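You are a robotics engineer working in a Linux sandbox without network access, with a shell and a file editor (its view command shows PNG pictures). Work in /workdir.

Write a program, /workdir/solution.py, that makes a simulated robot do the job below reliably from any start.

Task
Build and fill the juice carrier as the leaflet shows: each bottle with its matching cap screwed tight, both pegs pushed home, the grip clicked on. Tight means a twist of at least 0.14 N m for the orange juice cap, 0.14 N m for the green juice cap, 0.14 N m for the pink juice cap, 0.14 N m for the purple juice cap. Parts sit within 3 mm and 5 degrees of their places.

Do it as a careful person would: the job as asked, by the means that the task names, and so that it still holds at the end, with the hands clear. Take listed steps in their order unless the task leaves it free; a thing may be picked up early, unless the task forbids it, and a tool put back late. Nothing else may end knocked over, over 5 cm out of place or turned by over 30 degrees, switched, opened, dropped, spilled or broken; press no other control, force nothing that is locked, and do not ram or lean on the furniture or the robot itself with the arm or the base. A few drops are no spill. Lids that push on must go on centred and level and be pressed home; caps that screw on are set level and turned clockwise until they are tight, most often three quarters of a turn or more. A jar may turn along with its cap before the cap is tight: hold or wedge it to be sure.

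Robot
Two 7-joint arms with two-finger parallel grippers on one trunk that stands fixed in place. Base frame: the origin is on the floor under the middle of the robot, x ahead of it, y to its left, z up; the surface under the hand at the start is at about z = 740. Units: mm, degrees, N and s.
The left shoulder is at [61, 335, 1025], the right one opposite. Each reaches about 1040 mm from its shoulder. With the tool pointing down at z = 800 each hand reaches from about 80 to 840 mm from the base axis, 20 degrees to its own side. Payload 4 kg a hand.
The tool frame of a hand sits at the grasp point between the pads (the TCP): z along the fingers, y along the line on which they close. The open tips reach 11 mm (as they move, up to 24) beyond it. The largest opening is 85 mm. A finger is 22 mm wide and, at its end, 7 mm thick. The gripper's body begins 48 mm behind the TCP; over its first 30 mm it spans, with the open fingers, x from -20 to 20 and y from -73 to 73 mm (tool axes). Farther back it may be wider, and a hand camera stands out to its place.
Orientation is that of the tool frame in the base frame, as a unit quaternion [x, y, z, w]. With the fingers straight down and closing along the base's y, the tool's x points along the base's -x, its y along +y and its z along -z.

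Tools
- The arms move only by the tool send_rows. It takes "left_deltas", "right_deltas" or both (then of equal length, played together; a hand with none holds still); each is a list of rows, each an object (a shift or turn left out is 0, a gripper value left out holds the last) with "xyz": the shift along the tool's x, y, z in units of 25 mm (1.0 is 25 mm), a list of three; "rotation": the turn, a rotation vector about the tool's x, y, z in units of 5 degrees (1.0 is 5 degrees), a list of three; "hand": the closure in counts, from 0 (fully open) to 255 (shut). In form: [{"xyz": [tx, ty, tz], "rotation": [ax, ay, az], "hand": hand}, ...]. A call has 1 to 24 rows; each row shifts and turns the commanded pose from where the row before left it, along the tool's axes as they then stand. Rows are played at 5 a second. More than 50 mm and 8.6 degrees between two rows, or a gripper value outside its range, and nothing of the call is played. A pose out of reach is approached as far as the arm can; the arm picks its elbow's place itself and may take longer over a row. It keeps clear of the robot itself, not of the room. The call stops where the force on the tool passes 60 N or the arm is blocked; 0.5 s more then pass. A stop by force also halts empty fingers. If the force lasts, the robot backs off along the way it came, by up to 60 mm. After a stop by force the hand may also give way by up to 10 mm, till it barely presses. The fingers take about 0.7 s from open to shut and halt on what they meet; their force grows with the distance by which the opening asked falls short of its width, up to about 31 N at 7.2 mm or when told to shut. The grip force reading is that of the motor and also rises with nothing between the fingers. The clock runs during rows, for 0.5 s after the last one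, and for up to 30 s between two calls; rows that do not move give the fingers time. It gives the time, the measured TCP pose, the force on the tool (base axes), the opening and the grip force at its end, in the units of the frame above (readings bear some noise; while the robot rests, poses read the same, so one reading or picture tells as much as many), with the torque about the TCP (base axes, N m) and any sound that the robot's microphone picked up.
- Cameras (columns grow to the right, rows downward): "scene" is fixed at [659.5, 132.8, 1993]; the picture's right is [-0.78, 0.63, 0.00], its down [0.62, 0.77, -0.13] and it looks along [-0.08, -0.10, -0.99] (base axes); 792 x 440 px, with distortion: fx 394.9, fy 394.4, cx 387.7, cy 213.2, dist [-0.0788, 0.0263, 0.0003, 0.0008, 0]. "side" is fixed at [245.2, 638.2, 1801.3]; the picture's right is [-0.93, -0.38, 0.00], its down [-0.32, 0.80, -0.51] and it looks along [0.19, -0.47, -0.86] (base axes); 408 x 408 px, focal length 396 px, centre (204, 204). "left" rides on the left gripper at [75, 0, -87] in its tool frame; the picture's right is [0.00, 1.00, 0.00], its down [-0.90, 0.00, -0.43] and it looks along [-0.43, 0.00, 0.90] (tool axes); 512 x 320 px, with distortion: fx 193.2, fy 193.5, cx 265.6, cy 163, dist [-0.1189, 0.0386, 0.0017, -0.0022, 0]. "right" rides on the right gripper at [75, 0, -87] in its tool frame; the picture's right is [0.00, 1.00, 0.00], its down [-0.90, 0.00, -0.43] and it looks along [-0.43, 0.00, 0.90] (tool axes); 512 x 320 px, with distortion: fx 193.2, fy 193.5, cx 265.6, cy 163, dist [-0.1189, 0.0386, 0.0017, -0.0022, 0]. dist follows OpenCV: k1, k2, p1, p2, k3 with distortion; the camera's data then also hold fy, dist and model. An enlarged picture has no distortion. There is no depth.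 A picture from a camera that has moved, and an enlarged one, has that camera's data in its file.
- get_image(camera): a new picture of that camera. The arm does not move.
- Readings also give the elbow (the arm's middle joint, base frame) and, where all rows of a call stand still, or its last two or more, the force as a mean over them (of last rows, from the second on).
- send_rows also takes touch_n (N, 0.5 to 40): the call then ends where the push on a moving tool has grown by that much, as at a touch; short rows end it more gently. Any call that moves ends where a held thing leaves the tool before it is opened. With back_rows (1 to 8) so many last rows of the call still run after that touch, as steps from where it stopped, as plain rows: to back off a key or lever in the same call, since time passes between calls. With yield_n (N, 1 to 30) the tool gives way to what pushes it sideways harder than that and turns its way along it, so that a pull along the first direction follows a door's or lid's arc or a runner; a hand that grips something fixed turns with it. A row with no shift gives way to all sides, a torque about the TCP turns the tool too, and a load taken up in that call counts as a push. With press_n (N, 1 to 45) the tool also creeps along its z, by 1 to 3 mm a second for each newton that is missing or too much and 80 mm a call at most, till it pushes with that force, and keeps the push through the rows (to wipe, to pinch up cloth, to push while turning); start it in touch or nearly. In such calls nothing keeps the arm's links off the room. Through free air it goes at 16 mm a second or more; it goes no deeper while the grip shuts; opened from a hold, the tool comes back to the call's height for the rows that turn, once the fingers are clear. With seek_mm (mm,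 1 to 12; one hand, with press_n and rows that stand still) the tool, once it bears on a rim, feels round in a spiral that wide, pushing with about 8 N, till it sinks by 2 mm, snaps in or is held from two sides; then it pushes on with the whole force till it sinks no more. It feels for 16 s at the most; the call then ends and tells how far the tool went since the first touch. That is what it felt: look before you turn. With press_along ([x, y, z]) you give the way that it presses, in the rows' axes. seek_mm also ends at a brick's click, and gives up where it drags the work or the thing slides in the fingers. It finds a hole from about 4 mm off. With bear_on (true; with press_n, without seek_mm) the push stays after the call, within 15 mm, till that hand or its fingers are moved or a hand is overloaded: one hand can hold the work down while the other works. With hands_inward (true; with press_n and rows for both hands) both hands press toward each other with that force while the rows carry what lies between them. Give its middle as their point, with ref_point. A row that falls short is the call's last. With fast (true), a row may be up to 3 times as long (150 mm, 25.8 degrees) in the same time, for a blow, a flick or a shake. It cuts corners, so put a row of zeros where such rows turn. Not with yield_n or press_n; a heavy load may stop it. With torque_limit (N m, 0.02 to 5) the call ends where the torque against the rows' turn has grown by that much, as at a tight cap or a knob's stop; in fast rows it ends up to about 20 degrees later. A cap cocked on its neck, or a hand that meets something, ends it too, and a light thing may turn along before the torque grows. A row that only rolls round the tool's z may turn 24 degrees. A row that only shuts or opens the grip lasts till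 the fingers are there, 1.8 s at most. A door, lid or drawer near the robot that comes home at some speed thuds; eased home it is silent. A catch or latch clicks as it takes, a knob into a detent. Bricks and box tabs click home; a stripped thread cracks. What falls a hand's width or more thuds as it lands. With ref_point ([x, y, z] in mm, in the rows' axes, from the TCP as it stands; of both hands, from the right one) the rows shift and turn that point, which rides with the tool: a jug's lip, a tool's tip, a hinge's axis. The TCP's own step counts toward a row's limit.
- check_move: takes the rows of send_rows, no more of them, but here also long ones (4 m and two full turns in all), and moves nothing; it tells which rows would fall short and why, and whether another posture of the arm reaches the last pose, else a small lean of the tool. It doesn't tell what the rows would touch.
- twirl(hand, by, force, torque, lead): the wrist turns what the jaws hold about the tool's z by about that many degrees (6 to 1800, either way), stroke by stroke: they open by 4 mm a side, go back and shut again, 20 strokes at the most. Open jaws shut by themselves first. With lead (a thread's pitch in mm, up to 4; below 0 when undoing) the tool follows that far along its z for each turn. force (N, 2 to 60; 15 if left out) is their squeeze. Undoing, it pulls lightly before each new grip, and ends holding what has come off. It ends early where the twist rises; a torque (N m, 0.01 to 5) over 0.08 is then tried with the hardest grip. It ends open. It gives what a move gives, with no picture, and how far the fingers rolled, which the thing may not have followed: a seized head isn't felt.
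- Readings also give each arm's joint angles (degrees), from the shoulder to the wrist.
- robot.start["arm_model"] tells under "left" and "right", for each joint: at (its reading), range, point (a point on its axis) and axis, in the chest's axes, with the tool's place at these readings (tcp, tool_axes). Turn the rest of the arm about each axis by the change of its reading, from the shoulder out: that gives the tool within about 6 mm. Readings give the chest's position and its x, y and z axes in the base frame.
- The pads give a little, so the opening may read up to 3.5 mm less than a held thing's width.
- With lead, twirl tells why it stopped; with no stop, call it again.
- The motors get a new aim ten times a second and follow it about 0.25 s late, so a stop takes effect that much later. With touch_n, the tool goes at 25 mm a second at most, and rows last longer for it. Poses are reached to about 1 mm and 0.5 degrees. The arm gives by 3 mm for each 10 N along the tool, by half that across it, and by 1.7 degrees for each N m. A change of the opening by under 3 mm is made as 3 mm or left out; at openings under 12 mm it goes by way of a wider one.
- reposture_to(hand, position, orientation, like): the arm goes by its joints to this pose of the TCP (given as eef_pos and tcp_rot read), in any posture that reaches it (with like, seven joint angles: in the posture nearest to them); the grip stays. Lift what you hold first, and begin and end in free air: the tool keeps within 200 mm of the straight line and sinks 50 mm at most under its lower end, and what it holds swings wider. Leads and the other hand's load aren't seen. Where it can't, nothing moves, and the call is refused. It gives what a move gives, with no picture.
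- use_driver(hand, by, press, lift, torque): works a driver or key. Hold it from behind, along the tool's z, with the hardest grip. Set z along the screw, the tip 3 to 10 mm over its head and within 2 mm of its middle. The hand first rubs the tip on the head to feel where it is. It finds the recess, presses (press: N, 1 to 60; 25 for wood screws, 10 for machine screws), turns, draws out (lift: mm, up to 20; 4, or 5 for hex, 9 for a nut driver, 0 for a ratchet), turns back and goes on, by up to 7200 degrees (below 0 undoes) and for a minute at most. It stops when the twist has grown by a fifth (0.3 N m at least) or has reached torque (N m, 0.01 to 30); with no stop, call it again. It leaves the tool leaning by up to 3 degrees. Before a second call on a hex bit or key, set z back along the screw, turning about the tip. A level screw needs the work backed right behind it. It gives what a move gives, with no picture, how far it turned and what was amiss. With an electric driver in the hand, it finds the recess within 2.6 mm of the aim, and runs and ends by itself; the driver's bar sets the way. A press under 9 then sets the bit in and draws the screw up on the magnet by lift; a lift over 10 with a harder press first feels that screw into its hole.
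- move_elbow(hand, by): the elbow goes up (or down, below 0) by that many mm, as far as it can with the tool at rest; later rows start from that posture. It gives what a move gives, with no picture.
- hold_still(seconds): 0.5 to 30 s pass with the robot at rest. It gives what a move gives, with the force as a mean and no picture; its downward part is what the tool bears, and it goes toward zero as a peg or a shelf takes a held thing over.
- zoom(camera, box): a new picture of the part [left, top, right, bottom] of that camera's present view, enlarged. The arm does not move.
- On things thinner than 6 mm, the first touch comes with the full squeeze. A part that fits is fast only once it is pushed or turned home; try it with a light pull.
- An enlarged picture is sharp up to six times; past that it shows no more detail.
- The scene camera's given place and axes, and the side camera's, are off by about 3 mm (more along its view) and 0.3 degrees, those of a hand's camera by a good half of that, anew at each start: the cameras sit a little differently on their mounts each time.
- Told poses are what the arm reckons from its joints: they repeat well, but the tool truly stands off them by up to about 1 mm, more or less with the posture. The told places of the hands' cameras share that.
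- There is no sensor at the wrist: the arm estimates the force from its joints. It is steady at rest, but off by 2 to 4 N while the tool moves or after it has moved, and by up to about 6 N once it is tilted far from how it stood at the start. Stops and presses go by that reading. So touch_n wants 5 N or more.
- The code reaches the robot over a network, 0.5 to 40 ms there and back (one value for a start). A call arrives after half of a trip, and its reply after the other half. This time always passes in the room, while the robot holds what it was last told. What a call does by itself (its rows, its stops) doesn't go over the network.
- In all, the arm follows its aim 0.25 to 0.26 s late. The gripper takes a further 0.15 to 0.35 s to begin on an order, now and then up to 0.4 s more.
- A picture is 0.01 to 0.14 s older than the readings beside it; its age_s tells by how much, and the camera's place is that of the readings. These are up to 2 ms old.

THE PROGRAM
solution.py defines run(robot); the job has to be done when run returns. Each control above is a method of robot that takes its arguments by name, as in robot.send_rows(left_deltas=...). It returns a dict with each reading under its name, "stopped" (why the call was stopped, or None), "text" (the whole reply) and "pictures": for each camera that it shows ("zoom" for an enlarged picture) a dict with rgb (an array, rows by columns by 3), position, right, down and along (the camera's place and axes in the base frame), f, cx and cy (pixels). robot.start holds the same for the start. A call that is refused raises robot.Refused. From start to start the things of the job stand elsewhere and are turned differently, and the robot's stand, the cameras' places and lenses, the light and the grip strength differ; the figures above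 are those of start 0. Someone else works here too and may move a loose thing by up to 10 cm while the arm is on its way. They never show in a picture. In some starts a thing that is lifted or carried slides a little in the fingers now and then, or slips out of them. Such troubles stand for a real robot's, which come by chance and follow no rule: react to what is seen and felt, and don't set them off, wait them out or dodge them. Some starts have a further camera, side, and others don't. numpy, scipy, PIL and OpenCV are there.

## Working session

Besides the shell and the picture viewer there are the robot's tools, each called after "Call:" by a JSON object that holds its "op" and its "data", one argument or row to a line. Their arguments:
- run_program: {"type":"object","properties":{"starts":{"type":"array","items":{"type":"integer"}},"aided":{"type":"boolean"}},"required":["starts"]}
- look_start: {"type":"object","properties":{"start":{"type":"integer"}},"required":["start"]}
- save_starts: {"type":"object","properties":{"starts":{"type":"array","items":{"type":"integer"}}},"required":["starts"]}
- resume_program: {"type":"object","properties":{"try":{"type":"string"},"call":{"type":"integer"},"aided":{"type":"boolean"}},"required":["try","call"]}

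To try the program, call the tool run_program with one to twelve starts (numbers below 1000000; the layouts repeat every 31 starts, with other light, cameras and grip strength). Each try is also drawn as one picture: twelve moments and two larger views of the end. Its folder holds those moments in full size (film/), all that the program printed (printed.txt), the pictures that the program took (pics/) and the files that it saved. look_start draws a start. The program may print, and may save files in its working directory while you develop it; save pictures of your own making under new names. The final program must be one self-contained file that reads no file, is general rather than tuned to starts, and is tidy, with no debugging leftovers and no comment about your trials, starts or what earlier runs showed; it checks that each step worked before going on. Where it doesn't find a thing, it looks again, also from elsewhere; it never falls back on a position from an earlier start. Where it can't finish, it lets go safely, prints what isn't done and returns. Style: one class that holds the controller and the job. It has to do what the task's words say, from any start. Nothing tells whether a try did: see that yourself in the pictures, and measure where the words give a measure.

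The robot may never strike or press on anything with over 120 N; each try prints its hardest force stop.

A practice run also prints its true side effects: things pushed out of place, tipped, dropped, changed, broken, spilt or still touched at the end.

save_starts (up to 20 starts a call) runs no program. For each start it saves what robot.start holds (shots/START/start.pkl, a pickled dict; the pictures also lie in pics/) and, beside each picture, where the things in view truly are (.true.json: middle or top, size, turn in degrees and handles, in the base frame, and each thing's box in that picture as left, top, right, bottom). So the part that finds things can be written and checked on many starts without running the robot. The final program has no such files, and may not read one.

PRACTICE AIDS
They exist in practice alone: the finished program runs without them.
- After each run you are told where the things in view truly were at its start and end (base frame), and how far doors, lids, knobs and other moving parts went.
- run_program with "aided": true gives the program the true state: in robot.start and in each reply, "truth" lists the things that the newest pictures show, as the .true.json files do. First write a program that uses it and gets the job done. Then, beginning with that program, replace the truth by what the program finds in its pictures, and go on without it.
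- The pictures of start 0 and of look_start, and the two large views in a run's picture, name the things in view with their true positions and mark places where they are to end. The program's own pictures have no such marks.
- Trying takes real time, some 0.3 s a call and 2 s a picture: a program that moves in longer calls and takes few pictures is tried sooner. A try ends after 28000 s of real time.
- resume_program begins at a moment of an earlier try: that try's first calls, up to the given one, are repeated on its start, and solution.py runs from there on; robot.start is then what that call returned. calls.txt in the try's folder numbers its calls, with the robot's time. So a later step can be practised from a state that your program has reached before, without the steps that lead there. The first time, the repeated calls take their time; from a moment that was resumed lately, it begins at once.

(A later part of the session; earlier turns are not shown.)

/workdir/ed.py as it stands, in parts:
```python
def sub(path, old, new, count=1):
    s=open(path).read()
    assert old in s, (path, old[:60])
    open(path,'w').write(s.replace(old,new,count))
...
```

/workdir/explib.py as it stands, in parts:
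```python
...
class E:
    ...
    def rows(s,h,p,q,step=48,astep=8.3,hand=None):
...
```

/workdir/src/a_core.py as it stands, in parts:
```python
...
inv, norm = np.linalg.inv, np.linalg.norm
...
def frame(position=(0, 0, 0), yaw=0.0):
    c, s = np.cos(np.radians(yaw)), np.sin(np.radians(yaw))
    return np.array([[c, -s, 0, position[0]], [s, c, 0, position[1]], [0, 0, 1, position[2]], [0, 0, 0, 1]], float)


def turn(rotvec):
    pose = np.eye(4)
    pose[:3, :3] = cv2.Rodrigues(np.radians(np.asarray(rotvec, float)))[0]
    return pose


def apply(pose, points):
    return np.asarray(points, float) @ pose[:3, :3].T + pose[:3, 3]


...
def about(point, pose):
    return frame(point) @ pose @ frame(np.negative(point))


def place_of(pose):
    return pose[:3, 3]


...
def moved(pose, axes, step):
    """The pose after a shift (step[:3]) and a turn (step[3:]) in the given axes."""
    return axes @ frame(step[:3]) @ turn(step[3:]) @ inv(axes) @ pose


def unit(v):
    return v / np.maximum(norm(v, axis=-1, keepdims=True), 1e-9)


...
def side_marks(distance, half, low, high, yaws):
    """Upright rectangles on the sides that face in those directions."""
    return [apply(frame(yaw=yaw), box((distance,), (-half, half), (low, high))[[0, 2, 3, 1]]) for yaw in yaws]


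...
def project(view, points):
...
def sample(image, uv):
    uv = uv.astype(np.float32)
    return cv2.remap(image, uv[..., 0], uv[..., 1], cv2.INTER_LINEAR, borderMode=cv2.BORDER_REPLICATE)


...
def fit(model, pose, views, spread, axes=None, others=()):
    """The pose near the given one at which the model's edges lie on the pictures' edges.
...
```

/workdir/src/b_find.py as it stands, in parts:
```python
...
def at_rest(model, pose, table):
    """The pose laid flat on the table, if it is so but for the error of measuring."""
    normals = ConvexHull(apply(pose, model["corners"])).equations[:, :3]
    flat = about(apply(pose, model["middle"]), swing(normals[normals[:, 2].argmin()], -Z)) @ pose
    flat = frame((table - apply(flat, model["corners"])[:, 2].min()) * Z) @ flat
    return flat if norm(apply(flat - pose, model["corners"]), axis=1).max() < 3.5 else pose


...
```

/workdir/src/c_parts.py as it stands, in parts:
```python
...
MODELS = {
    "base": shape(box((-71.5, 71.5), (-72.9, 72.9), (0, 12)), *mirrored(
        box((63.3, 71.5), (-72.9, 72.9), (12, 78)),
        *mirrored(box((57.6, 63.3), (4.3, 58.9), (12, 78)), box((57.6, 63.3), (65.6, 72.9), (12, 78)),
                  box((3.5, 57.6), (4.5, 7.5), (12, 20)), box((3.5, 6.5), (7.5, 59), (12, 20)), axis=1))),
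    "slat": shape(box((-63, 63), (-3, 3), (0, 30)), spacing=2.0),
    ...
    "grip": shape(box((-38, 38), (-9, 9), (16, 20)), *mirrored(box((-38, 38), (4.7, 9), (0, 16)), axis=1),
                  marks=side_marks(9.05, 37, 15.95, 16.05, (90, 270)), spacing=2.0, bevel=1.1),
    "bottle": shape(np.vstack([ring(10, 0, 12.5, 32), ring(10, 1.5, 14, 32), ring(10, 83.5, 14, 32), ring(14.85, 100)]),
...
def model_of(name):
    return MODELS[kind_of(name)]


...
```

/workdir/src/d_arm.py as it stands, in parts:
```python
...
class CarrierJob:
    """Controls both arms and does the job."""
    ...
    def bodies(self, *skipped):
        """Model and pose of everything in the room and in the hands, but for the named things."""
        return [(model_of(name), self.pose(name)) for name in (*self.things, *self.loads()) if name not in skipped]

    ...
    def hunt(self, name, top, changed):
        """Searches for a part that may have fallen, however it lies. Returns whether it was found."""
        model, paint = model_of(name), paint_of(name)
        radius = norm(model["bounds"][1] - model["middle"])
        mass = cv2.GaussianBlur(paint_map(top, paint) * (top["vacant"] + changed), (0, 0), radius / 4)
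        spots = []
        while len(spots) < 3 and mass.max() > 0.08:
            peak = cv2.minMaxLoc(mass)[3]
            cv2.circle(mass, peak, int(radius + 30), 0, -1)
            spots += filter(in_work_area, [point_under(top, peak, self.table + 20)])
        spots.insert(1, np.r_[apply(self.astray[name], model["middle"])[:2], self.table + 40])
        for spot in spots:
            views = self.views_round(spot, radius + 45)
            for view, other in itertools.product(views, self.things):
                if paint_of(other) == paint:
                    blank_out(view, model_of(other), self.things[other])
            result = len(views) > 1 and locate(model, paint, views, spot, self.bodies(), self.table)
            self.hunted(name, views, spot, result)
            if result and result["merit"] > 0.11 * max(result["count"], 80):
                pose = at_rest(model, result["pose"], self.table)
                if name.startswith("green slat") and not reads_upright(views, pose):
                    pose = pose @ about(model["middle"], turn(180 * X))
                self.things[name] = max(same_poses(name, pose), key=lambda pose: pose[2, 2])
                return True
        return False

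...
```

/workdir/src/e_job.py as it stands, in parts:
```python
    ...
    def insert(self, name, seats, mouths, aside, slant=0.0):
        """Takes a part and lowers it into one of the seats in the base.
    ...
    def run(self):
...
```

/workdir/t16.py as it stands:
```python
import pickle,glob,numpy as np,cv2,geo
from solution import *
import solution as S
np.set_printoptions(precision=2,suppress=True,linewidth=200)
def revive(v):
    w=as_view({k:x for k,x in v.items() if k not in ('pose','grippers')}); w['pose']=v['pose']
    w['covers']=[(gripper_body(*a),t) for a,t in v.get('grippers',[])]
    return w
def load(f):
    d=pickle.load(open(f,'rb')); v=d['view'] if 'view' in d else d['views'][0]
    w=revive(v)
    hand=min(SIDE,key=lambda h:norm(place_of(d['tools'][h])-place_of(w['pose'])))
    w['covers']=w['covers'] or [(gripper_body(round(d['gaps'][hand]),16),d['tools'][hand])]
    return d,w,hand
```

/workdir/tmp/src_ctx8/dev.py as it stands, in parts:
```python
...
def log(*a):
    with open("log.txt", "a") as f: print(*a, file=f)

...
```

View /workdir/tmp/g.jpg

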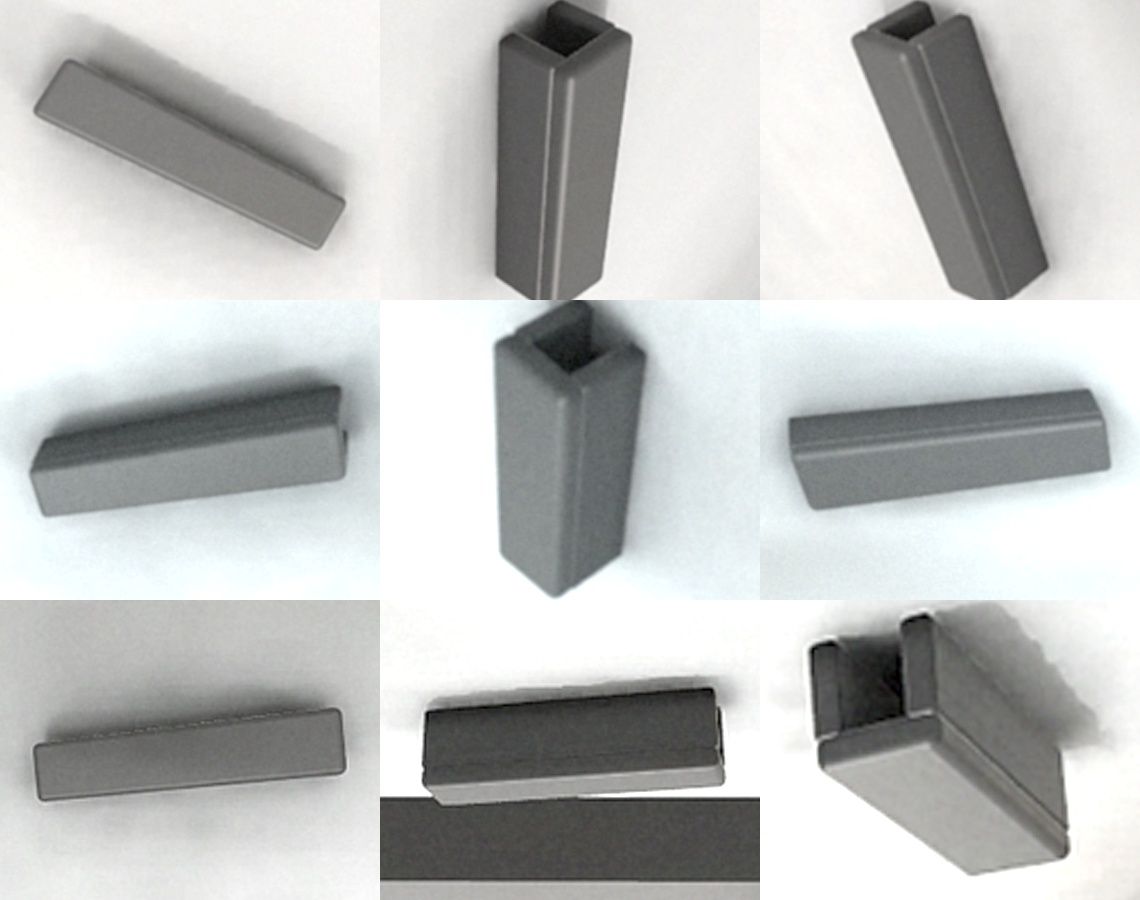

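```bash
cd /workdir && cat > tmp/q3.py <<'E'
import sys; sys.path.insert(0,'/workdir')
from t16 import *
np.set_printoptions(suppress=True,precision=2,linewidth=160)
model=MODELS['grip']; rows=[]
for f in ['037_start10/f174','037_start7/f193','036_start1/f187']:
    d=pickle.load(open(f'runs/{f}.pkl','rb')); views=[revive(v) for v in d['views']]
    mid=apply(d['new'],model['middle']); yaw=np.degrees(np.arctan2(d['new'][1,0],d['new'][0,0]))
    others=[(model_of(o),p) for o,p in d['things'].items()]
    for roll in (0,90,180,270):
        pose=frame(mid,yaw)@turn(roll*X)@frame(-model['middle'])
        for shift in (2.5,1):
            r=fit(model,pose,views,[shift]*3+[min(8,90*shift/40)]*3,pose@frame(model['middle']),others); pose=r['pose']
        S=[fit(model,pose,[v],(.9,.9,.9,.1,.1,.1),others=others) for v in views]
        sup=sum(s['support']*s['count'] for s in S)/r['count']
        print(f,roll,pose[2,:3],apply(pose,model['middle']),f"joint {r['support']:.2f} sup {sup:.2f} n {r['count']} merit {(sup-.45)*r['count']:.0f}",[(round(s['support'],2),s['count']) for s in S])
        if roll==0:
            ims=[]
            for v,s in zip(views,S):
                uv=project(v,apply(pose,model['corners'])); c=(uv.min(0)+uv.max(0))/2; h=np.ptp(uv,axis=0).max()/2+25
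                k=190/h; M=np.array([[k,0,190-k*c[0]],[0,k,170-k*c[1]]])
                im=cv2.warpAffine(v['rgb'],M,(380,340),flags=cv2.INTER_CUBIC).astype(float); im=(255*(im/110).clip(0,1)**0.7).astype(np.uint8)
                _,P,u,n,w=s['matches'][0]; q=project(v,apply(s['pose'],P))
                for a,b,nn,ww in zip(q,u,n,w):
                    cv2.circle(im,tuple(int(t) for t in M@[*a,1]),1,(0,255,255) if abs((a-b)@nn)<1 and ww>0.01 else (255,0,0),-1)
                ims.append(im)
            rows.append(np.hstack(ims))
cv2.imwrite('tmp/g.jpg',np.vstack(rows)[:,:,::-1])
E
python3 tmp/q3.py
```

```text
037_start10/f174 0 [-0.01 -0.02  1.  ] [885.34 166.51 749.81] joint 0.58 sup 0.70 n 628 merit 157 [(np.float64(0.51), 94), (np.float64(0.78), 268), (np.float64(0.69), 266)]
037_start10/f174 90 [-0.01  1.   -0.02] [884.   166.48 751.05] joint 0.59 sup 0.51 n 745 merit 42 [(np.float64(0.53), 210), (np.float64(0.59), 268), (np.float64(0.4), 267)]
037_start10/f174 180 [-0.01 -0.09 -1.  ] [885.28 166.33 749.64] joint 0.39 sup 0.43 n 807 merit -15 [(np.float64(0.38), 130), (np.float64(0.5), 339), (np.float64(0.38), 338)]
037_start10/f174 270 [-0.   -1.    0.07] [888.25 166.2  750.15] joint 0.44 sup 0.46 n 850 merit 13 [(np.float64(0.63), 172), (np.float64(0.52), 338), (np.float64(0.33), 340)]
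037_start7/f193 0 [-0.    0.01  1.  ] [324.72 237.18 750.04] joint 0.63 sup 0.64 n 736 merit 137 [(np.float64(0.64), 237), (np.float64(0.61), 271), (np.float64(0.67), 228)]
037_start7/f193 90 [-0.    0.99 -0.17] [323.77 236.09 751.96] joint 0.52 sup 0.58 n 809 merit 107 [(np.float64(0.37), 311), (np.float64(0.71), 270), (np.float64(0.71), 228)]
037_start7/f193 180 [ 0.  0. -1.] [325.04 237.25 746.6 ] joint 0.47 sup 0.47 n 965 merit 22 [(np.float64(0.5), 316), (np.float64(0.43), 339), (np.float64(0.49), 310)]
037_start7/f193 270 [ 0.   -1.   -0.09] [325.66 237.55 752.1 ] joint 0.53 sup 0.60 n 875 merit 131 [(np.float64(0.79), 236), (np.float64(0.45), 339), (np.float64(0.62), 300)]
036_start1/f187 0 [-0.    0.01  1.  ] [350.79 143.57 750.06] joint 0.62 sup 0.63 n 609 merit 107 [(np.float64(0.73), 94), (np.float64(0.51), 236), (np.float64(0.69), 279)]
036_start1/f187 90 [-0.    1.   -0.03] [348.15 143.06 750.58] joint 0.65 sup 0.64 n 864 merit 161 [(np.float64(0.85), 210), (np.float64(0.58), 317), (np.float64(0.56), 337)]
036_start1/f187 180 [-0.    0.09 -1.  ] [350.77 143.58 749.75] joint 0.56 sup 0.56 n 780 merit 89 [(np.float64(0.43), 130), (np.float64(0.61), 309), (np.float64(0.58), 341)]
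036_start1/f187 270 [-0.   -1.   -0.05] [351.49 143.62 750.67] joint 0.64 sup 0.72 n 722 merit 196 [(np.float64(0.94), 210), (np.float64(0.58), 237), (np.float64(0.68), 275)]
```

View /workdir/tmp/g.jpg

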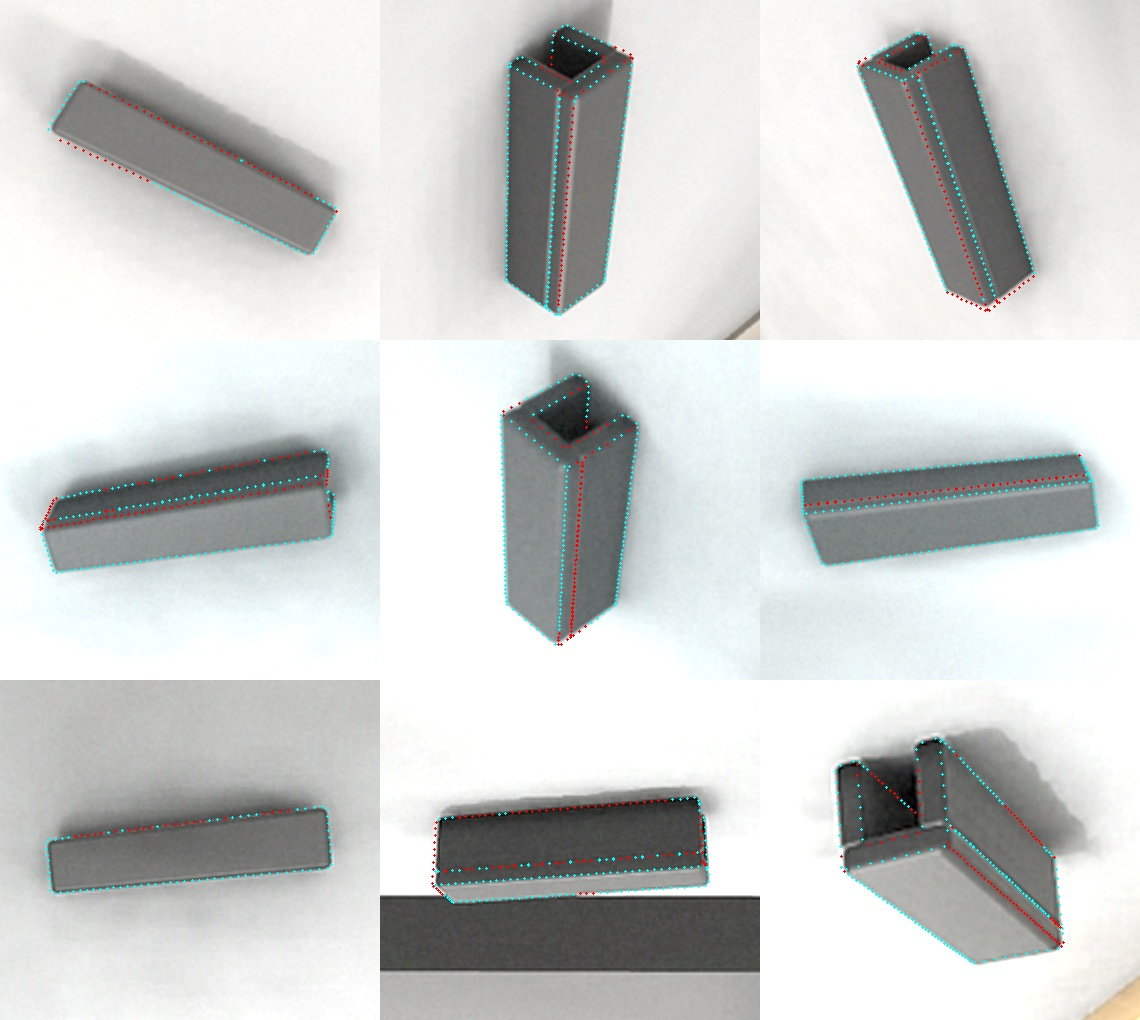

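```bash
cd /workdir && cat > tmp/e1.py <<'E'
import sys,re; sys.path.insert(0,'/workdir')
from ed import *
D,J,C,B='src/d_arm.py','src/e_job.py','src/c_parts.py','src/b_find.py'
sub(C,'marks=side_marks(9.05, 37, 15.95, 16.05, (90, 270)), spacing','spacing')
s=open(B).read().rstrip('\n')+'''


def rolled_right(model, views, pose, others):
    """The pose of the grip, rolled about its length so that the U of its ends has one even tone in the pictures."""
    line = np.array([(0, y, z) for y, z in itertools.product(np.linspace(-6.8, 6.8, 9), np.linspace(2, 18, 9))
                     if abs(y) > 6 or z > 17])
    options = []
    for roll in (0, 90, 180, 270):
        rolled, unevenness = pose @ about(model["middle"], turn(roll * X)), 0
        for view in views:
            near = fit(model, rolled, [view], (0.9, 0.9, 0.9, 2, 0.1, 0.1), pose @ frame(model["middle"]), others)["pose"]
            facing = unit(apply(inv(near), place_of(view["pose"])))[0]
            uv = project(view, apply(near, line + np.sign(facing) * model["bounds"][1, 0] * X))
            unevenness += max(0, abs(facing) - 0.3) * sample(view["tones"], uv[None])[..., 0].std()
        options.append((unevenness, rolled))
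    print([round(o[0],3) for o in options])
    return min(options, key=rank)[1]
'''
open(B,'w').write(s)
E
python3 tmp/e1.py; ./build.sh dev.py x.py; python3 - <<'E'
import sys; sys.path.insert(0,'/workdir')
from ed import *
sub('hunts.py',"    if r:\n","    if r:\n        if name=='grip': r['pose']=rolled_right(MODELS[name],views,r['pose'],[(model_of(o),p) for o,p in d['things'].items()])\n")
E
python3 hunts.py grip | sed 's/np.float64//g'
```

```text
ok 0.7
034_start0/f048.pkl      grip           off   -1 sup 0.91/ 414 col 0.85 M 0.39 err  -1.0 up [0.   0.01 1.  ] 9s
036_start1/f187.pkl      grip           off   -1 sup 0.67/ 636 col 0.79 M 0.17 err  -1.0 up [ 0.   -0.04  1.  ] 9s
036_start1/f191.pkl      grip           off   -1  6s
036_start1/f192.pkl      grip           off   -1 sup 0.90/ 366 col 0.84 M 0.37 err  -1.0 up [0.   0.01 1.  ] 9s
037_start10/f173.pkl     grip           off   -1 sup 0.32/ 430 col 0.62 M -0.08 err  -1.0 up [-0.   -0.37  0.93] 8s
037_start10/f174.pkl     grip           off   -1 sup 0.76/ 476 col 0.93 M 0.29 err  -1.0 up [0.   0.01 1.  ] 8s
037_start10/f188.pkl     grip           off   -1  5s
037_start10/f189.pkl     grip           off   -1  1s
037_start10/f190.pkl     grip           off   -1  2s
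037_start10/f191.pkl     grip           off   -1  2s
037_start7/f193.pkl      grip           off   -1 sup 0.76/ 508 col 0.97 M 0.30 err  -1.0 up [-0.    0.01  1.  ] 11s
037_start8/f169.pkl      grip           off   -1  1s
037_start8/f170.pkl      grip           off   -1 sup 0.72/ 575 col 0.84 M 0.23 err  -1.0 up [0.   0.02 1.  ] 10s
037_start8/f172.pkl      grip           off   -1 sup 0.65/ 574 col 0.95 M 0.19 err  -1.0 up [-0.    0.06  1.  ] 11s
037_start9/f194.pkl      grip           off   -1 sup 0.64/ 549 col 0.95 M 0.18 err  -1.0 up [ 0.   -0.07  1.  ] 11s
[(0.061), (0.041), (0.066), (0.045)]
[(0.047), (0.015), (0.055), (0.052)]
[(0.048), (0.106), (0.058), (0.146)]
[(0.055), (0.25), (0.067), (0.181)]
[(0.052), (0.069), (0.088), (0.066)]
[(0.084), (0.159), (0.147), (0.16)]
[(0.007), (0.01), (0.007), (0.007)]
[(0.02), (0.06), (0.025), (0.046)]
[(0.06), (0.095), (0.091), (0.127)]
```

```bash
cd /workdir && cat > tmp/e1.py <<'E'
import sys,re; sys.path.insert(0,'/workdir')
from ed import *
D,J,C,B='src/d_arm.py','src/e_job.py','src/c_parts.py','src/b_find.py'
s=open(B).read(); s=s[:s.index('def rolled_right')]+'''def rolled_right(model, views, pose, others):
    """The pose of the grip, rolled about its length so that the U of its ends has one even tone in the pictures."""
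    line = np.array([(0, y, z) for y, z in itertools.product(np.linspace(-6.8, 6.8, 9), np.linspace(2, 18, 9))
                     if abs(y) > 6 or z > 17])
    axes, options = pose @ frame(model["middle"]), []
    for roll in (0, 90, 180, 270):
        rolled, unevenness, support = moved(pose, axes, (0, 0, 0, roll, 0, 0)), 0.01, 0
        for view in views:
            result = fit(model, rolled, [view], (0.9, 0.9, 0.9, 2, 0.1, 0.1), axes, others)
            facing = unit(apply(inv(result["pose"]), place_of(view["pose"])))[0]
            uv = project(view, apply(result["pose"], line + np.sign(facing) * model["bounds"][1, 0] * X))
            unevenness += max(0, abs(facing) - 0.3) * sample(view["tones"], uv[None])[..., 0].std()
            support += result["support"]
        options.append((np.log(unevenness) - support, rolled))
    print([float(round(o[0],2)) for o in options])
    return min(options, key=rank)[1]
'''
open(B,'w').write(s)
sub(D,'''                pose = at_rest(model, result["pose"], self.table)
''','''                pose = rolled_right(model, views, result["pose"], self.bodies()) if name == "grip" else result["pose"]
                pose = at_rest(model, pose, self.table)
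''')
E
python3 tmp/e1.py; ./build.sh dev.py x.py; python3 hunts.py | awk '{$1=$1};1' | sed 's/_start/_/; s/.pkl//' | cut -c1-120; sed -i '/print(\[float(round/d' src/b_find.py
```

```text
ok 0.7
034_0/f023 green slat 1 off 18 sup 0.73/ 642 col 0.92 M 0.26 err 1.2 up [-0. 1. 0.] 8s
034_0/f030 pink cap off 7 sup 0.61/ 358 col 0.80 M 0.13 err 0.6 up [-0. 0.01 -1. ] 5s
034_0/f038 pink bottle off 36 sup 0.84/ 523 col 0.79 M 0.30 err 0.9 up [-1. -0.01 0. ] 6s
034_0/f044 plain slat 1 off 9 sup 0.89/ 615 col 1.00 M 0.44 err 0.7 up [ 0. 0.01 -1. ] 8s
034_0/f048 grip off -1 sup 0.91/ 414 col 0.85 M 0.39 err -1.0 up [0. 0.01 1. ] 9s
034_0/f053 divider off 16 sup 0.85/ 785 col 0.99 M 0.40 err 1.1 up [-0. 1. -0.01] 8s
034_0/f060 peg 1 off 8 3s
034_0/f064 green cap off 225 sup 0.68/ 358 col 0.97 M 0.22 err 225.4 up [ 0. -0. -1.] 6s
034_6/f137 peg 1 off 12 sup 0.84/ 322 col 0.96 M 0.38 err 0.4 up [0. 0.01 1. ] 7s
035_2/f022 plain slat 1 off 4 sup 0.85/ 615 col 1.00 M 0.40 err 0.8 up [ 0. 1. -0.01] 8s
035_2/f025 green slat 1 off 16 sup 0.88/ 597 col 0.87 M 0.37 err 0.8 up [-0. 1. 0.] 7s
035_2/f026 plain slat 1 off 4 sup 0.87/ 611 col 1.00 M 0.41 err 0.9 up [ 0. -1. 0.01] 8s
035_2/f032 plain slat 1 off 4 sup 0.86/ 624 col 1.00 M 0.41 err 0.6 up [ 0. 1. -0.01] 8s
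035_2/f048 green slat 1 off 14 sup 0.89/ 600 col 0.87 M 0.38 err 0.8 up [-0. 1. 0.01] 8s
035_2/f054 green slat 1 off 15 sup 0.87/ 605 col 0.87 M 0.36 err 0.9 up [-0. 1. 0.02] 8s
035_2/f057 green slat 1 off 9 sup 0.76/ 615 col 0.88 M 0.27 err 1.2 up [0. 1. 0.01] 8s
035_2/f082 purple bottle off 40 sup 0.73/ 528 col 0.72 M 0.20 err 1.4 up [-0. 1. -0.] 8s
035_2/f083 purple bottle off 66 sup 0.60/ 564 col 0.69 M 0.10 err 0.5 up [ 1. -0.01 -0.01] 8s
035_2/f104 orange bottle off 31 sup 0.67/ 566 col 0.79 M 0.18 err 1.6 up [1. 0.01 0. ] 9s
035_2/f105 orange bottle off 55 sup 0.72/ 494 col 0.80 M 0.21 err 1.5 up [ 1. 0.01 -0. ] 8s
035_2/f106 orange bottle off 244 9s
035_2/f107 orange bottle off 88 sup 0.73/ 483 col 0.68 M 0.19 err 1.6 up [-1. -0.01 0.01] 8s
035_2/f110 orange bottle off 31 sup 0.66/ 568 col 0.80 M 0.17 err 1.6 up [-1. -0.02 0.01] 8s
035_2/f111 orange bottle off 32 sup 0.66/ 517 col 0.81 M 0.17 err 1.6 up [ 1. 0.02 -0.01] 8s
035_2/f134 purple cap off -1 sup 0.83/ 214 col 1.00 M 0.38 err -1.0 up [0.01 0. 1. ] 6s
035_2/f144 pink cap off 6 sup 0.75/ 357 col 0.80 M 0.24 err 0.9 up [-0.02 -0. -1. ] 6s
035_2/f158 orange cap off 3 sup 0.80/ 214 col 0.99 M 0.35 err 0.9 up [ 0. -0. 1.] 5s
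035_2/f186 peg 1 off 11 sup 0.52/ 304 col 0.29 M 0.02 err 56.5 up [ 0.51 0.74 -0.43] 6s
035_2/f187 peg 1 off 75 sup 0.40/ 146 col 0.29 M -0.01 err 39.0 up [ 0.83 -0.26 0.49] 5s
035_2/f190 peg 2 off 6 sup 0.96/ 261 col 0.97 M 0.50 err 0.6 up [-0.01 0.02 -1. ] 7s
035_2/f191 peg 1 off 6 sup 0.85/ 295 col 0.17 M 0.07 err 0.7 up [0. 1. 0.] 7s
035_4/f020 plain slat 1 off 6 sup 0.95/ 537 col 0.99 M 0.50 err 1.1 up [-0. 0.02 1. ] 8s
035_4/f039 green slat 1 off 12 sup 0.86/ 616 col 0.84 M 0.35 err 1.0 up [ 0. -0.02 1. ] 8s
035_4/f042 green slat 1 off 12 sup 0.80/ 583 col 0.83 M 0.29 err 1.0 up [-0. -0.03 1. ] 8s
035_4/f053 green slat 2 off 40 sup 0.85/ 579 col 0.85 M 0.34 err 1.0 up [ 0.02 -1. 0.09] 9s
035_4/f056 green slat 2 off 40 sup 0.66/ 711 col 0.85 M 0.18 err 1.1 up [ 0.29 -0.92 0.26] 9s
035_4/f057 green slat 2 off 17 sup 0.75/ 575 col 0.86 M 0.26 err 0.8 up [ 0.29 0.94 -0.19] 8s
035_4/f059 green slat 2 off 43 sup 0.67/ 711 col 0.86 M 0.19 err 1.1 up [-0.29 -0.93 -0.23] 9s
035_4/f094 pink bottle off 2 sup 0.78/ 523 col 0.68 M 0.22 err 1.0 up [0. 0. 1.] 9s
035_4/f108 orange bottle off 2 sup 0.68/ 504 col 0.69 M 0.16 err 1.1 up [-0. 0.01 1. ] 9s
035_4/f127 purple cap off -1 sup 0.75/ 214 col 0.98 M 0.29 err -1.0 up [ 0.03 -0.01 1. ] 6s
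035_4/f137 pink cap off 7 sup 0.73/ 358 col 0.86 M 0.24 err 0.4 up [-0.03 -0.01 -1. ] 7s
035_4/f142 pink cap off 7 sup 0.70/ 358 col 0.71 M 0.18 err 1.3 up [ 0.01 0.01 -1. ] 5s
035_4/f160 orange cap off 16 4s
035_4/f162 orange cap off 16 3s
035_4/f164 orange cap off 16 3s
035_4/f168 green cap off 3 sup 0.73/ 214 col 1.00 M 0.28 err 0.8 up [-0.02 -0.01 1. ] 7s
035_4/f189 handle off 93 sup 0.57/ 314 col 0.87 M 0.10 err 8.0 up [0.05 0. 1. ] 7s
035_4/f190 handle off 2 sup 0.60/ 667 col 0.88 M 0.13 err 123.2 up [ 1. -0. -0.02] 9s
035_4/f194 handle off 32 8s
035_4/f195 handle off 34 sup 0.88/1019 col 0.96 M 0.41 err 79.6 up [ 0.01 -0.98 0.21] 9s
035_4/f200 handle off 19 sup 0.86/1090 col 0.97 M 0.39 err 0.8 up [-0. -0.98 0.2 ] 9s
036_1/f036 green slat 1 off 21 sup 0.87/ 597 col 0.92 M 0.39 err 1.4 up [-0. 0.01 1. ] 8s
036_1/f039 green slat 1 off 12 sup 0.84/ 541 col 0.95 M 0.37 err 1.2 up [-0. 0.71 -0.7 ] 7s
036_1/f061 divider off 49 sup 0.89/ 667 col 0.76 M 0.33 err 1.1 up [0. 0. 1.] 8s
036_1/f088 orange bottle off 8 sup 0.66/ 552 col 0.70 M 0.15 err 1.0 up [ 0. -0. 1.] 8s
036_1/f099 green bottle off 36 sup 0.80/ 643 col 0.69 M 0.24 err 1.8 up [-1. -0. 0.01] 9s
036_1/f130 pink cap off 3 sup 0.69/ 247 col 0.95 M 0.23 err 0.9 up [-0. 0.04 1. ] 6s
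036_1/f133 pink cap off 1 sup 0.67/ 246 col 0.98 M 0.22 err 1.1 up [-0.02 0.02 1. ] 6s
036_1/f143 orange cap off 4 sup 0.83/ 245 col 0.89 M 0.34 err 0.3 up [-0.02 0.01 1. ] 6s
036_1/f170 peg 2 off 12 sup 0.77/ 368 col 0.97 M 0.31 err 0.8 up [-0.01 0.02 1. ] 8s
036_1/f187 grip off -1 sup 0.67/ 636 col 0.79 M 0.17 err -1.0 up [ 0. -0.04 1. ] 10s
036_1/f191 grip off -1 6s
036_1/f192 grip off -1 sup 0.90/ 366 col 0.84 M 0.37 err -1.0 up [0. 0.01 1. ] 10s
036_3/f025 plain slat 1 off 37 sup 0.97/ 451 col 1.00 M 0.52 err 0.6 up [-0. -1. 0.03] 8s
036_3/f032 plain slat 1 off 6 sup 0.93/ 711 col 0.99 M 0.48 err 0.9 up [-0. -1. -0.] 8s
037_10/f031 plain slat 2 off 3 sup 0.94/ 481 col 0.81 M 0.39 err 1.1 up [ 0. -0. -1.] 8s
037_10/f091 green bottle off 43 sup 0.75/ 617 col 0.68 M 0.20 err 0.5 up [ 1. 0.01 -0. ] 9s
037_10/f096 green bottle off 44 sup 0.74/ 622 col 0.69 M 0.20 err 0.7 up [-1. 0. 0.] 8s
037_10/f130 green cap off 1 sup 0.78/ 237 col 1.00 M 0.33 err 0.5 up [0.01 0.01 1. ] 7s
037_10/f148 peg 1 off 3 sup 0.81/ 366 col 0.97 M 0.35 err 0.6 up [-1. 0. 0.] 6s
037_10/f159 peg 2 off 10 sup 0.80/ 374 col 0.97 M 0.34 err 0.6 up [-0.01 -0.01 -1. ] 7s
037_10/f173 grip off -1 sup 0.32/ 430 col 0.62 M -0.08 err -1.0 up [-0. -0.37 0.93] 8s
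037_10/f174 grip off -1 sup 0.76/ 476 col 0.93 M 0.29 err -1.0 up [0. 0.01 1. ] 8s
037_10/f188 grip off -1 5s
037_10/f189 grip off -1 1s
037_10/f190 grip off -1 2s
037_10/f191 grip off -1 2s
037_7/f005 green cap off 4 sup 0.65/ 382 col 0.91 M 0.18 err 3.2 up [ 0.02 -0.02 -1. ] 6s
037_7/f045 green slat 1 off 15 sup 0.74/ 693 col 0.86 M 0.25 err 1.1 up [0. 1. 0.01] 8s
037_7/f089 purple bottle off 7 9s
037_7/f090 purple bottle off 3 sup 0.61/ 558 col 0.54 M 0.09 err 0.4 up [-0. -0.01 1. ] 8s
037_7/f101 pink bottle off 10 9s
037_7/f102 pink bottle off 16 sup 0.81/ 652 col 0.68 M 0.25 err 0.8 up [-0.01 -0. 1. ] 9s
037_7/f165 peg 1 off 6 sup 0.73/ 367 col 0.93 M 0.26 err 0.4 up [-0. -0.02 1. ] 7s
037_7/f177 peg 2 off 3 sup 0.72/ 364 col 0.95 M 0.25 err 0.9 up [-1. -0. 0.01] 7s
037_7/f193 grip off -1 sup 0.76/ 508 col 0.97 M 0.30 err -1.0 up [-0. 0.01 1. ] 10s
037_8/f069 pink bottle off 12 sup 0.79/ 579 col 0.68 M 0.23 err 0.3 up [ 0. -0. 1.] 7s
037_8/f080 orange bottle off 32 sup 0.72/ 596 col 0.75 M 0.20 err 0.9 up [-0.01 -1. 0. ] 9s
037_8/f108 pink cap off 2 sup 0.71/ 245 col 0.99 M 0.26 err 1.1 up [-0.03 -0.01 1. ] 5s
037_8/f143 peg 1 off 9 sup 0.82/ 348 col 0.96 M 0.36 err 0.7 up [-0. 1. -0.02] 7s
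037_8/f169 grip off -1 1s
037_8/f170 grip off -1 sup 0.72/ 575 col 0.84 M 0.23 err -1.0 up [0. 0.02 1. ] 10s
037_8/f172 grip off -1 sup 0.65/ 574 col 0.95 M 0.19 err -1.0 up [-0. 0.06 1. ] 11s
037_9/f008 orange bottle off 22 sup 0.43/ 578 col 0.68 M -0.01 err 2.4 up [-0. 0.04 1. ] 7s
037_9/f009 orange bottle off 49 sup 0.62/ 599 col 0.71 M 0.12 err 2.6 up [0. 0.01 1. ] 8s
037_9/f060 divider off 29 sup 0.39/ 396 col 0.29 M -0.02 err 62.0 up [-0.28 -0.56 0.78] 8s
037_9/f061 divider off 16 sup 0.48/ 461 col 0.29 M 0.01 err 65.8 up [ 0.4 0.92 -0.04] 9s
037_9/f072 purple bottle off 30 sup 0.48/ 623 col 0.65 M 0.02 err 4.0 up [-0.07 -1. -0.05] 7s
037_9/f073 purple bottle off 95 sup 0.78/ 380 col 0.72 M 0.23 err 1.1 up [-1. -0. 0.04] 7s
037_9/f086 pink bottle off 4 sup 0.83/ 632 col 0.67 M 0.26 err 0.8 up [ 0. -0.01 1. ] 8s
037_9/f118 green bottle off 5 sup 0.78/ 599 col 0.71 M 0.24 err 0.4 up [0. 0. 1.] 7s
037_9/f143 orange cap off 7 sup 0.76/ 244 col 0.77 M 0.24 err 0.9 up [ 0.02 -0.01 1. ] 7s
037_9/f168 peg 1 off 12 sup 0.81/ 322 col 0.95 M 0.34 err 0.7 up [-0.02 1. -0. ] 6s
037_9/f194 grip off -1 sup 0.64/ 549 col 0.95 M 0.18 err -1.0 up [ 0. -0.07 1. ] 11s
[-5.14, -3.52, -3.98, -3.7]
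[-5.06, -4.59, -4.96, -5.08]
[-6.02, -4.3, -4.86, -4.46]
[-4.9, -4.09, -3.82, -3.65]
```

```bash
cd /workdir && cat > final.sh <<'E'
#!/bin/bash
# final.sh: joins the sources into the finished solution.py
cd /workdir/src && { cat a_core.py b_find.py c_parts.py d_arm.py e_job.py | grep -vE '^\s*self\.(seen|found|hunted)\('; printf '\n\ndef run(robot):\n    CarrierJob(robot).run()\n'; } > ../solution.py && cd .. && python3 lint.py
E
cat > lint.py <<'E'
import ast,collections,re
src=open('solution.py').read(); tree=ast.parse(src)
words=collections.Counter(re.findall(r'\w+',src))
for n in ast.walk(tree):
    if isinstance(n,ast.FunctionDef):
        if words[n.name]<2 and n.name!='__init__': print('unused def',n.name)
        loads={x.id for x in ast.walk(n) if isinstance(x,ast.Name) and isinstance(x.ctx,ast.Load)}
        stores={x.id for x in ast.walk(n) if isinstance(x,ast.Name) and isinstance(x.ctx,ast.Store)}|{a.arg for a in n.args.args}
        for s in stores-loads-{'_','self'}: print('unused',n.name,s)
        tops={m.name for m in tree.body if isinstance(m,ast.FunctionDef)}
        for s in stores&tops: print('shadows',n.name,s)
for n in tree.body:
    if isinstance(n,ast.Assign):
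        for x in ast.walk(n.targets[0]):
            if isinstance(x,ast.Name) and words[x.id]<2: print('unused const',x.id)
    if isinstance(n,(ast.Import,ast.ImportFrom)):
        for a in n.names:
            if words[a.asname or a.name]<2: print('unused import',a.name)
for a in set(re.findall(r'self\.(\w+)',src)):
    if words[a]<2: print('attr once',a)
for i,l in enumerate(src.split('\n'),1):
    if len(l)>120: print(i,len(l),l.strip()[:60])
import solution; print('ok',len(src.split('\n')))
E
chmod +x final.sh; ./final.sh
```

```text
shadows ease_in swing
unused press_pegs name
441 122 result = fit(parts[0][0], pose, [view], (reach / 5, reach / 
527 121 if all(cKDTree(model["edges"][:, 0]).query(apply(inv(other) 
585 125 left, right = [sample(view["tones"], project(view, apply(pos
651 147 SYMMETRY = {"leaflet": 360, "rack": 360, "base": 180, "slat"
762 122 # Lines on which a fallen part can be pinched: a point, the 
764 124 "slat": [((x, 0, 15), Z, 30, 1.5) for x in (-40, 40)] + [((x
765 124 "divider": [((x, 0, 30), Z, 60, 1.5) for x in (-25, 25)] + [
880 122 return shape(*[box(*(bounds + np.outer((-1.5, 1.5), X + Z)).
999 121 reply = self.call("send_rows", **{f"{hand}_deltas": rows_alo
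1079 124 """A way to the goal that suits the arm and keeps clear of e
1114 125 for extra, *kind in sorted((60 * abs(bow) + 30 * righting, b
1142 121 self.call("reposture_to", hand=hand, position=place_of(near)
1322 121 """Pictures of a place from three sides, by the hand that is
1432 128 cost = np.abs(spans[0] - 520) + 2 * (spans[1] - 650).clip(0)
1466 125 if other not in (name, "base", "rack", "leaflet", "handle", 
1478 123 """Hand, pose of the tool with its shut fingers on top of a 
1491 132 if cost < np.inf and min(self.clearance(frame(way) @ tool, 0
1504 126 return [self.pose("base") @ seat @ frame(yaw=yaw) for seat i
1538 124 self.held[hand], self.grip_gap[hand] = (name, frame(-along) 
1599 126 result = fit_twice(model_of(name), self.pose(name), views, n
1608 122 return {**view, "pose": self.pose(host) @ inv(result["pose"]
1701 127 costs = [min([cost + strain(hand, goal @ tool) for cost, too
1746 127 self.clearance(tools[giver], 60, points, self.held[giver]), 
1768 121 bodies = {name: apply(pose, model_of(name)["skin"][::3]) for
1825 128 taken = [place_of(inv(self.pose("base")) @ self.pose(other))
1830 122 self.insert(name, self.free_seats(name, [frame((0, y, height
1914 123 return next((peg for peg in PEGS if peg in self.built and (i
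1928 126 """Pushes a peg till the tool is at that pose, while the oth
2001 121 hand, tip = min(itertools.product(SIDE, tips), key=lambda op
ok 2082
```

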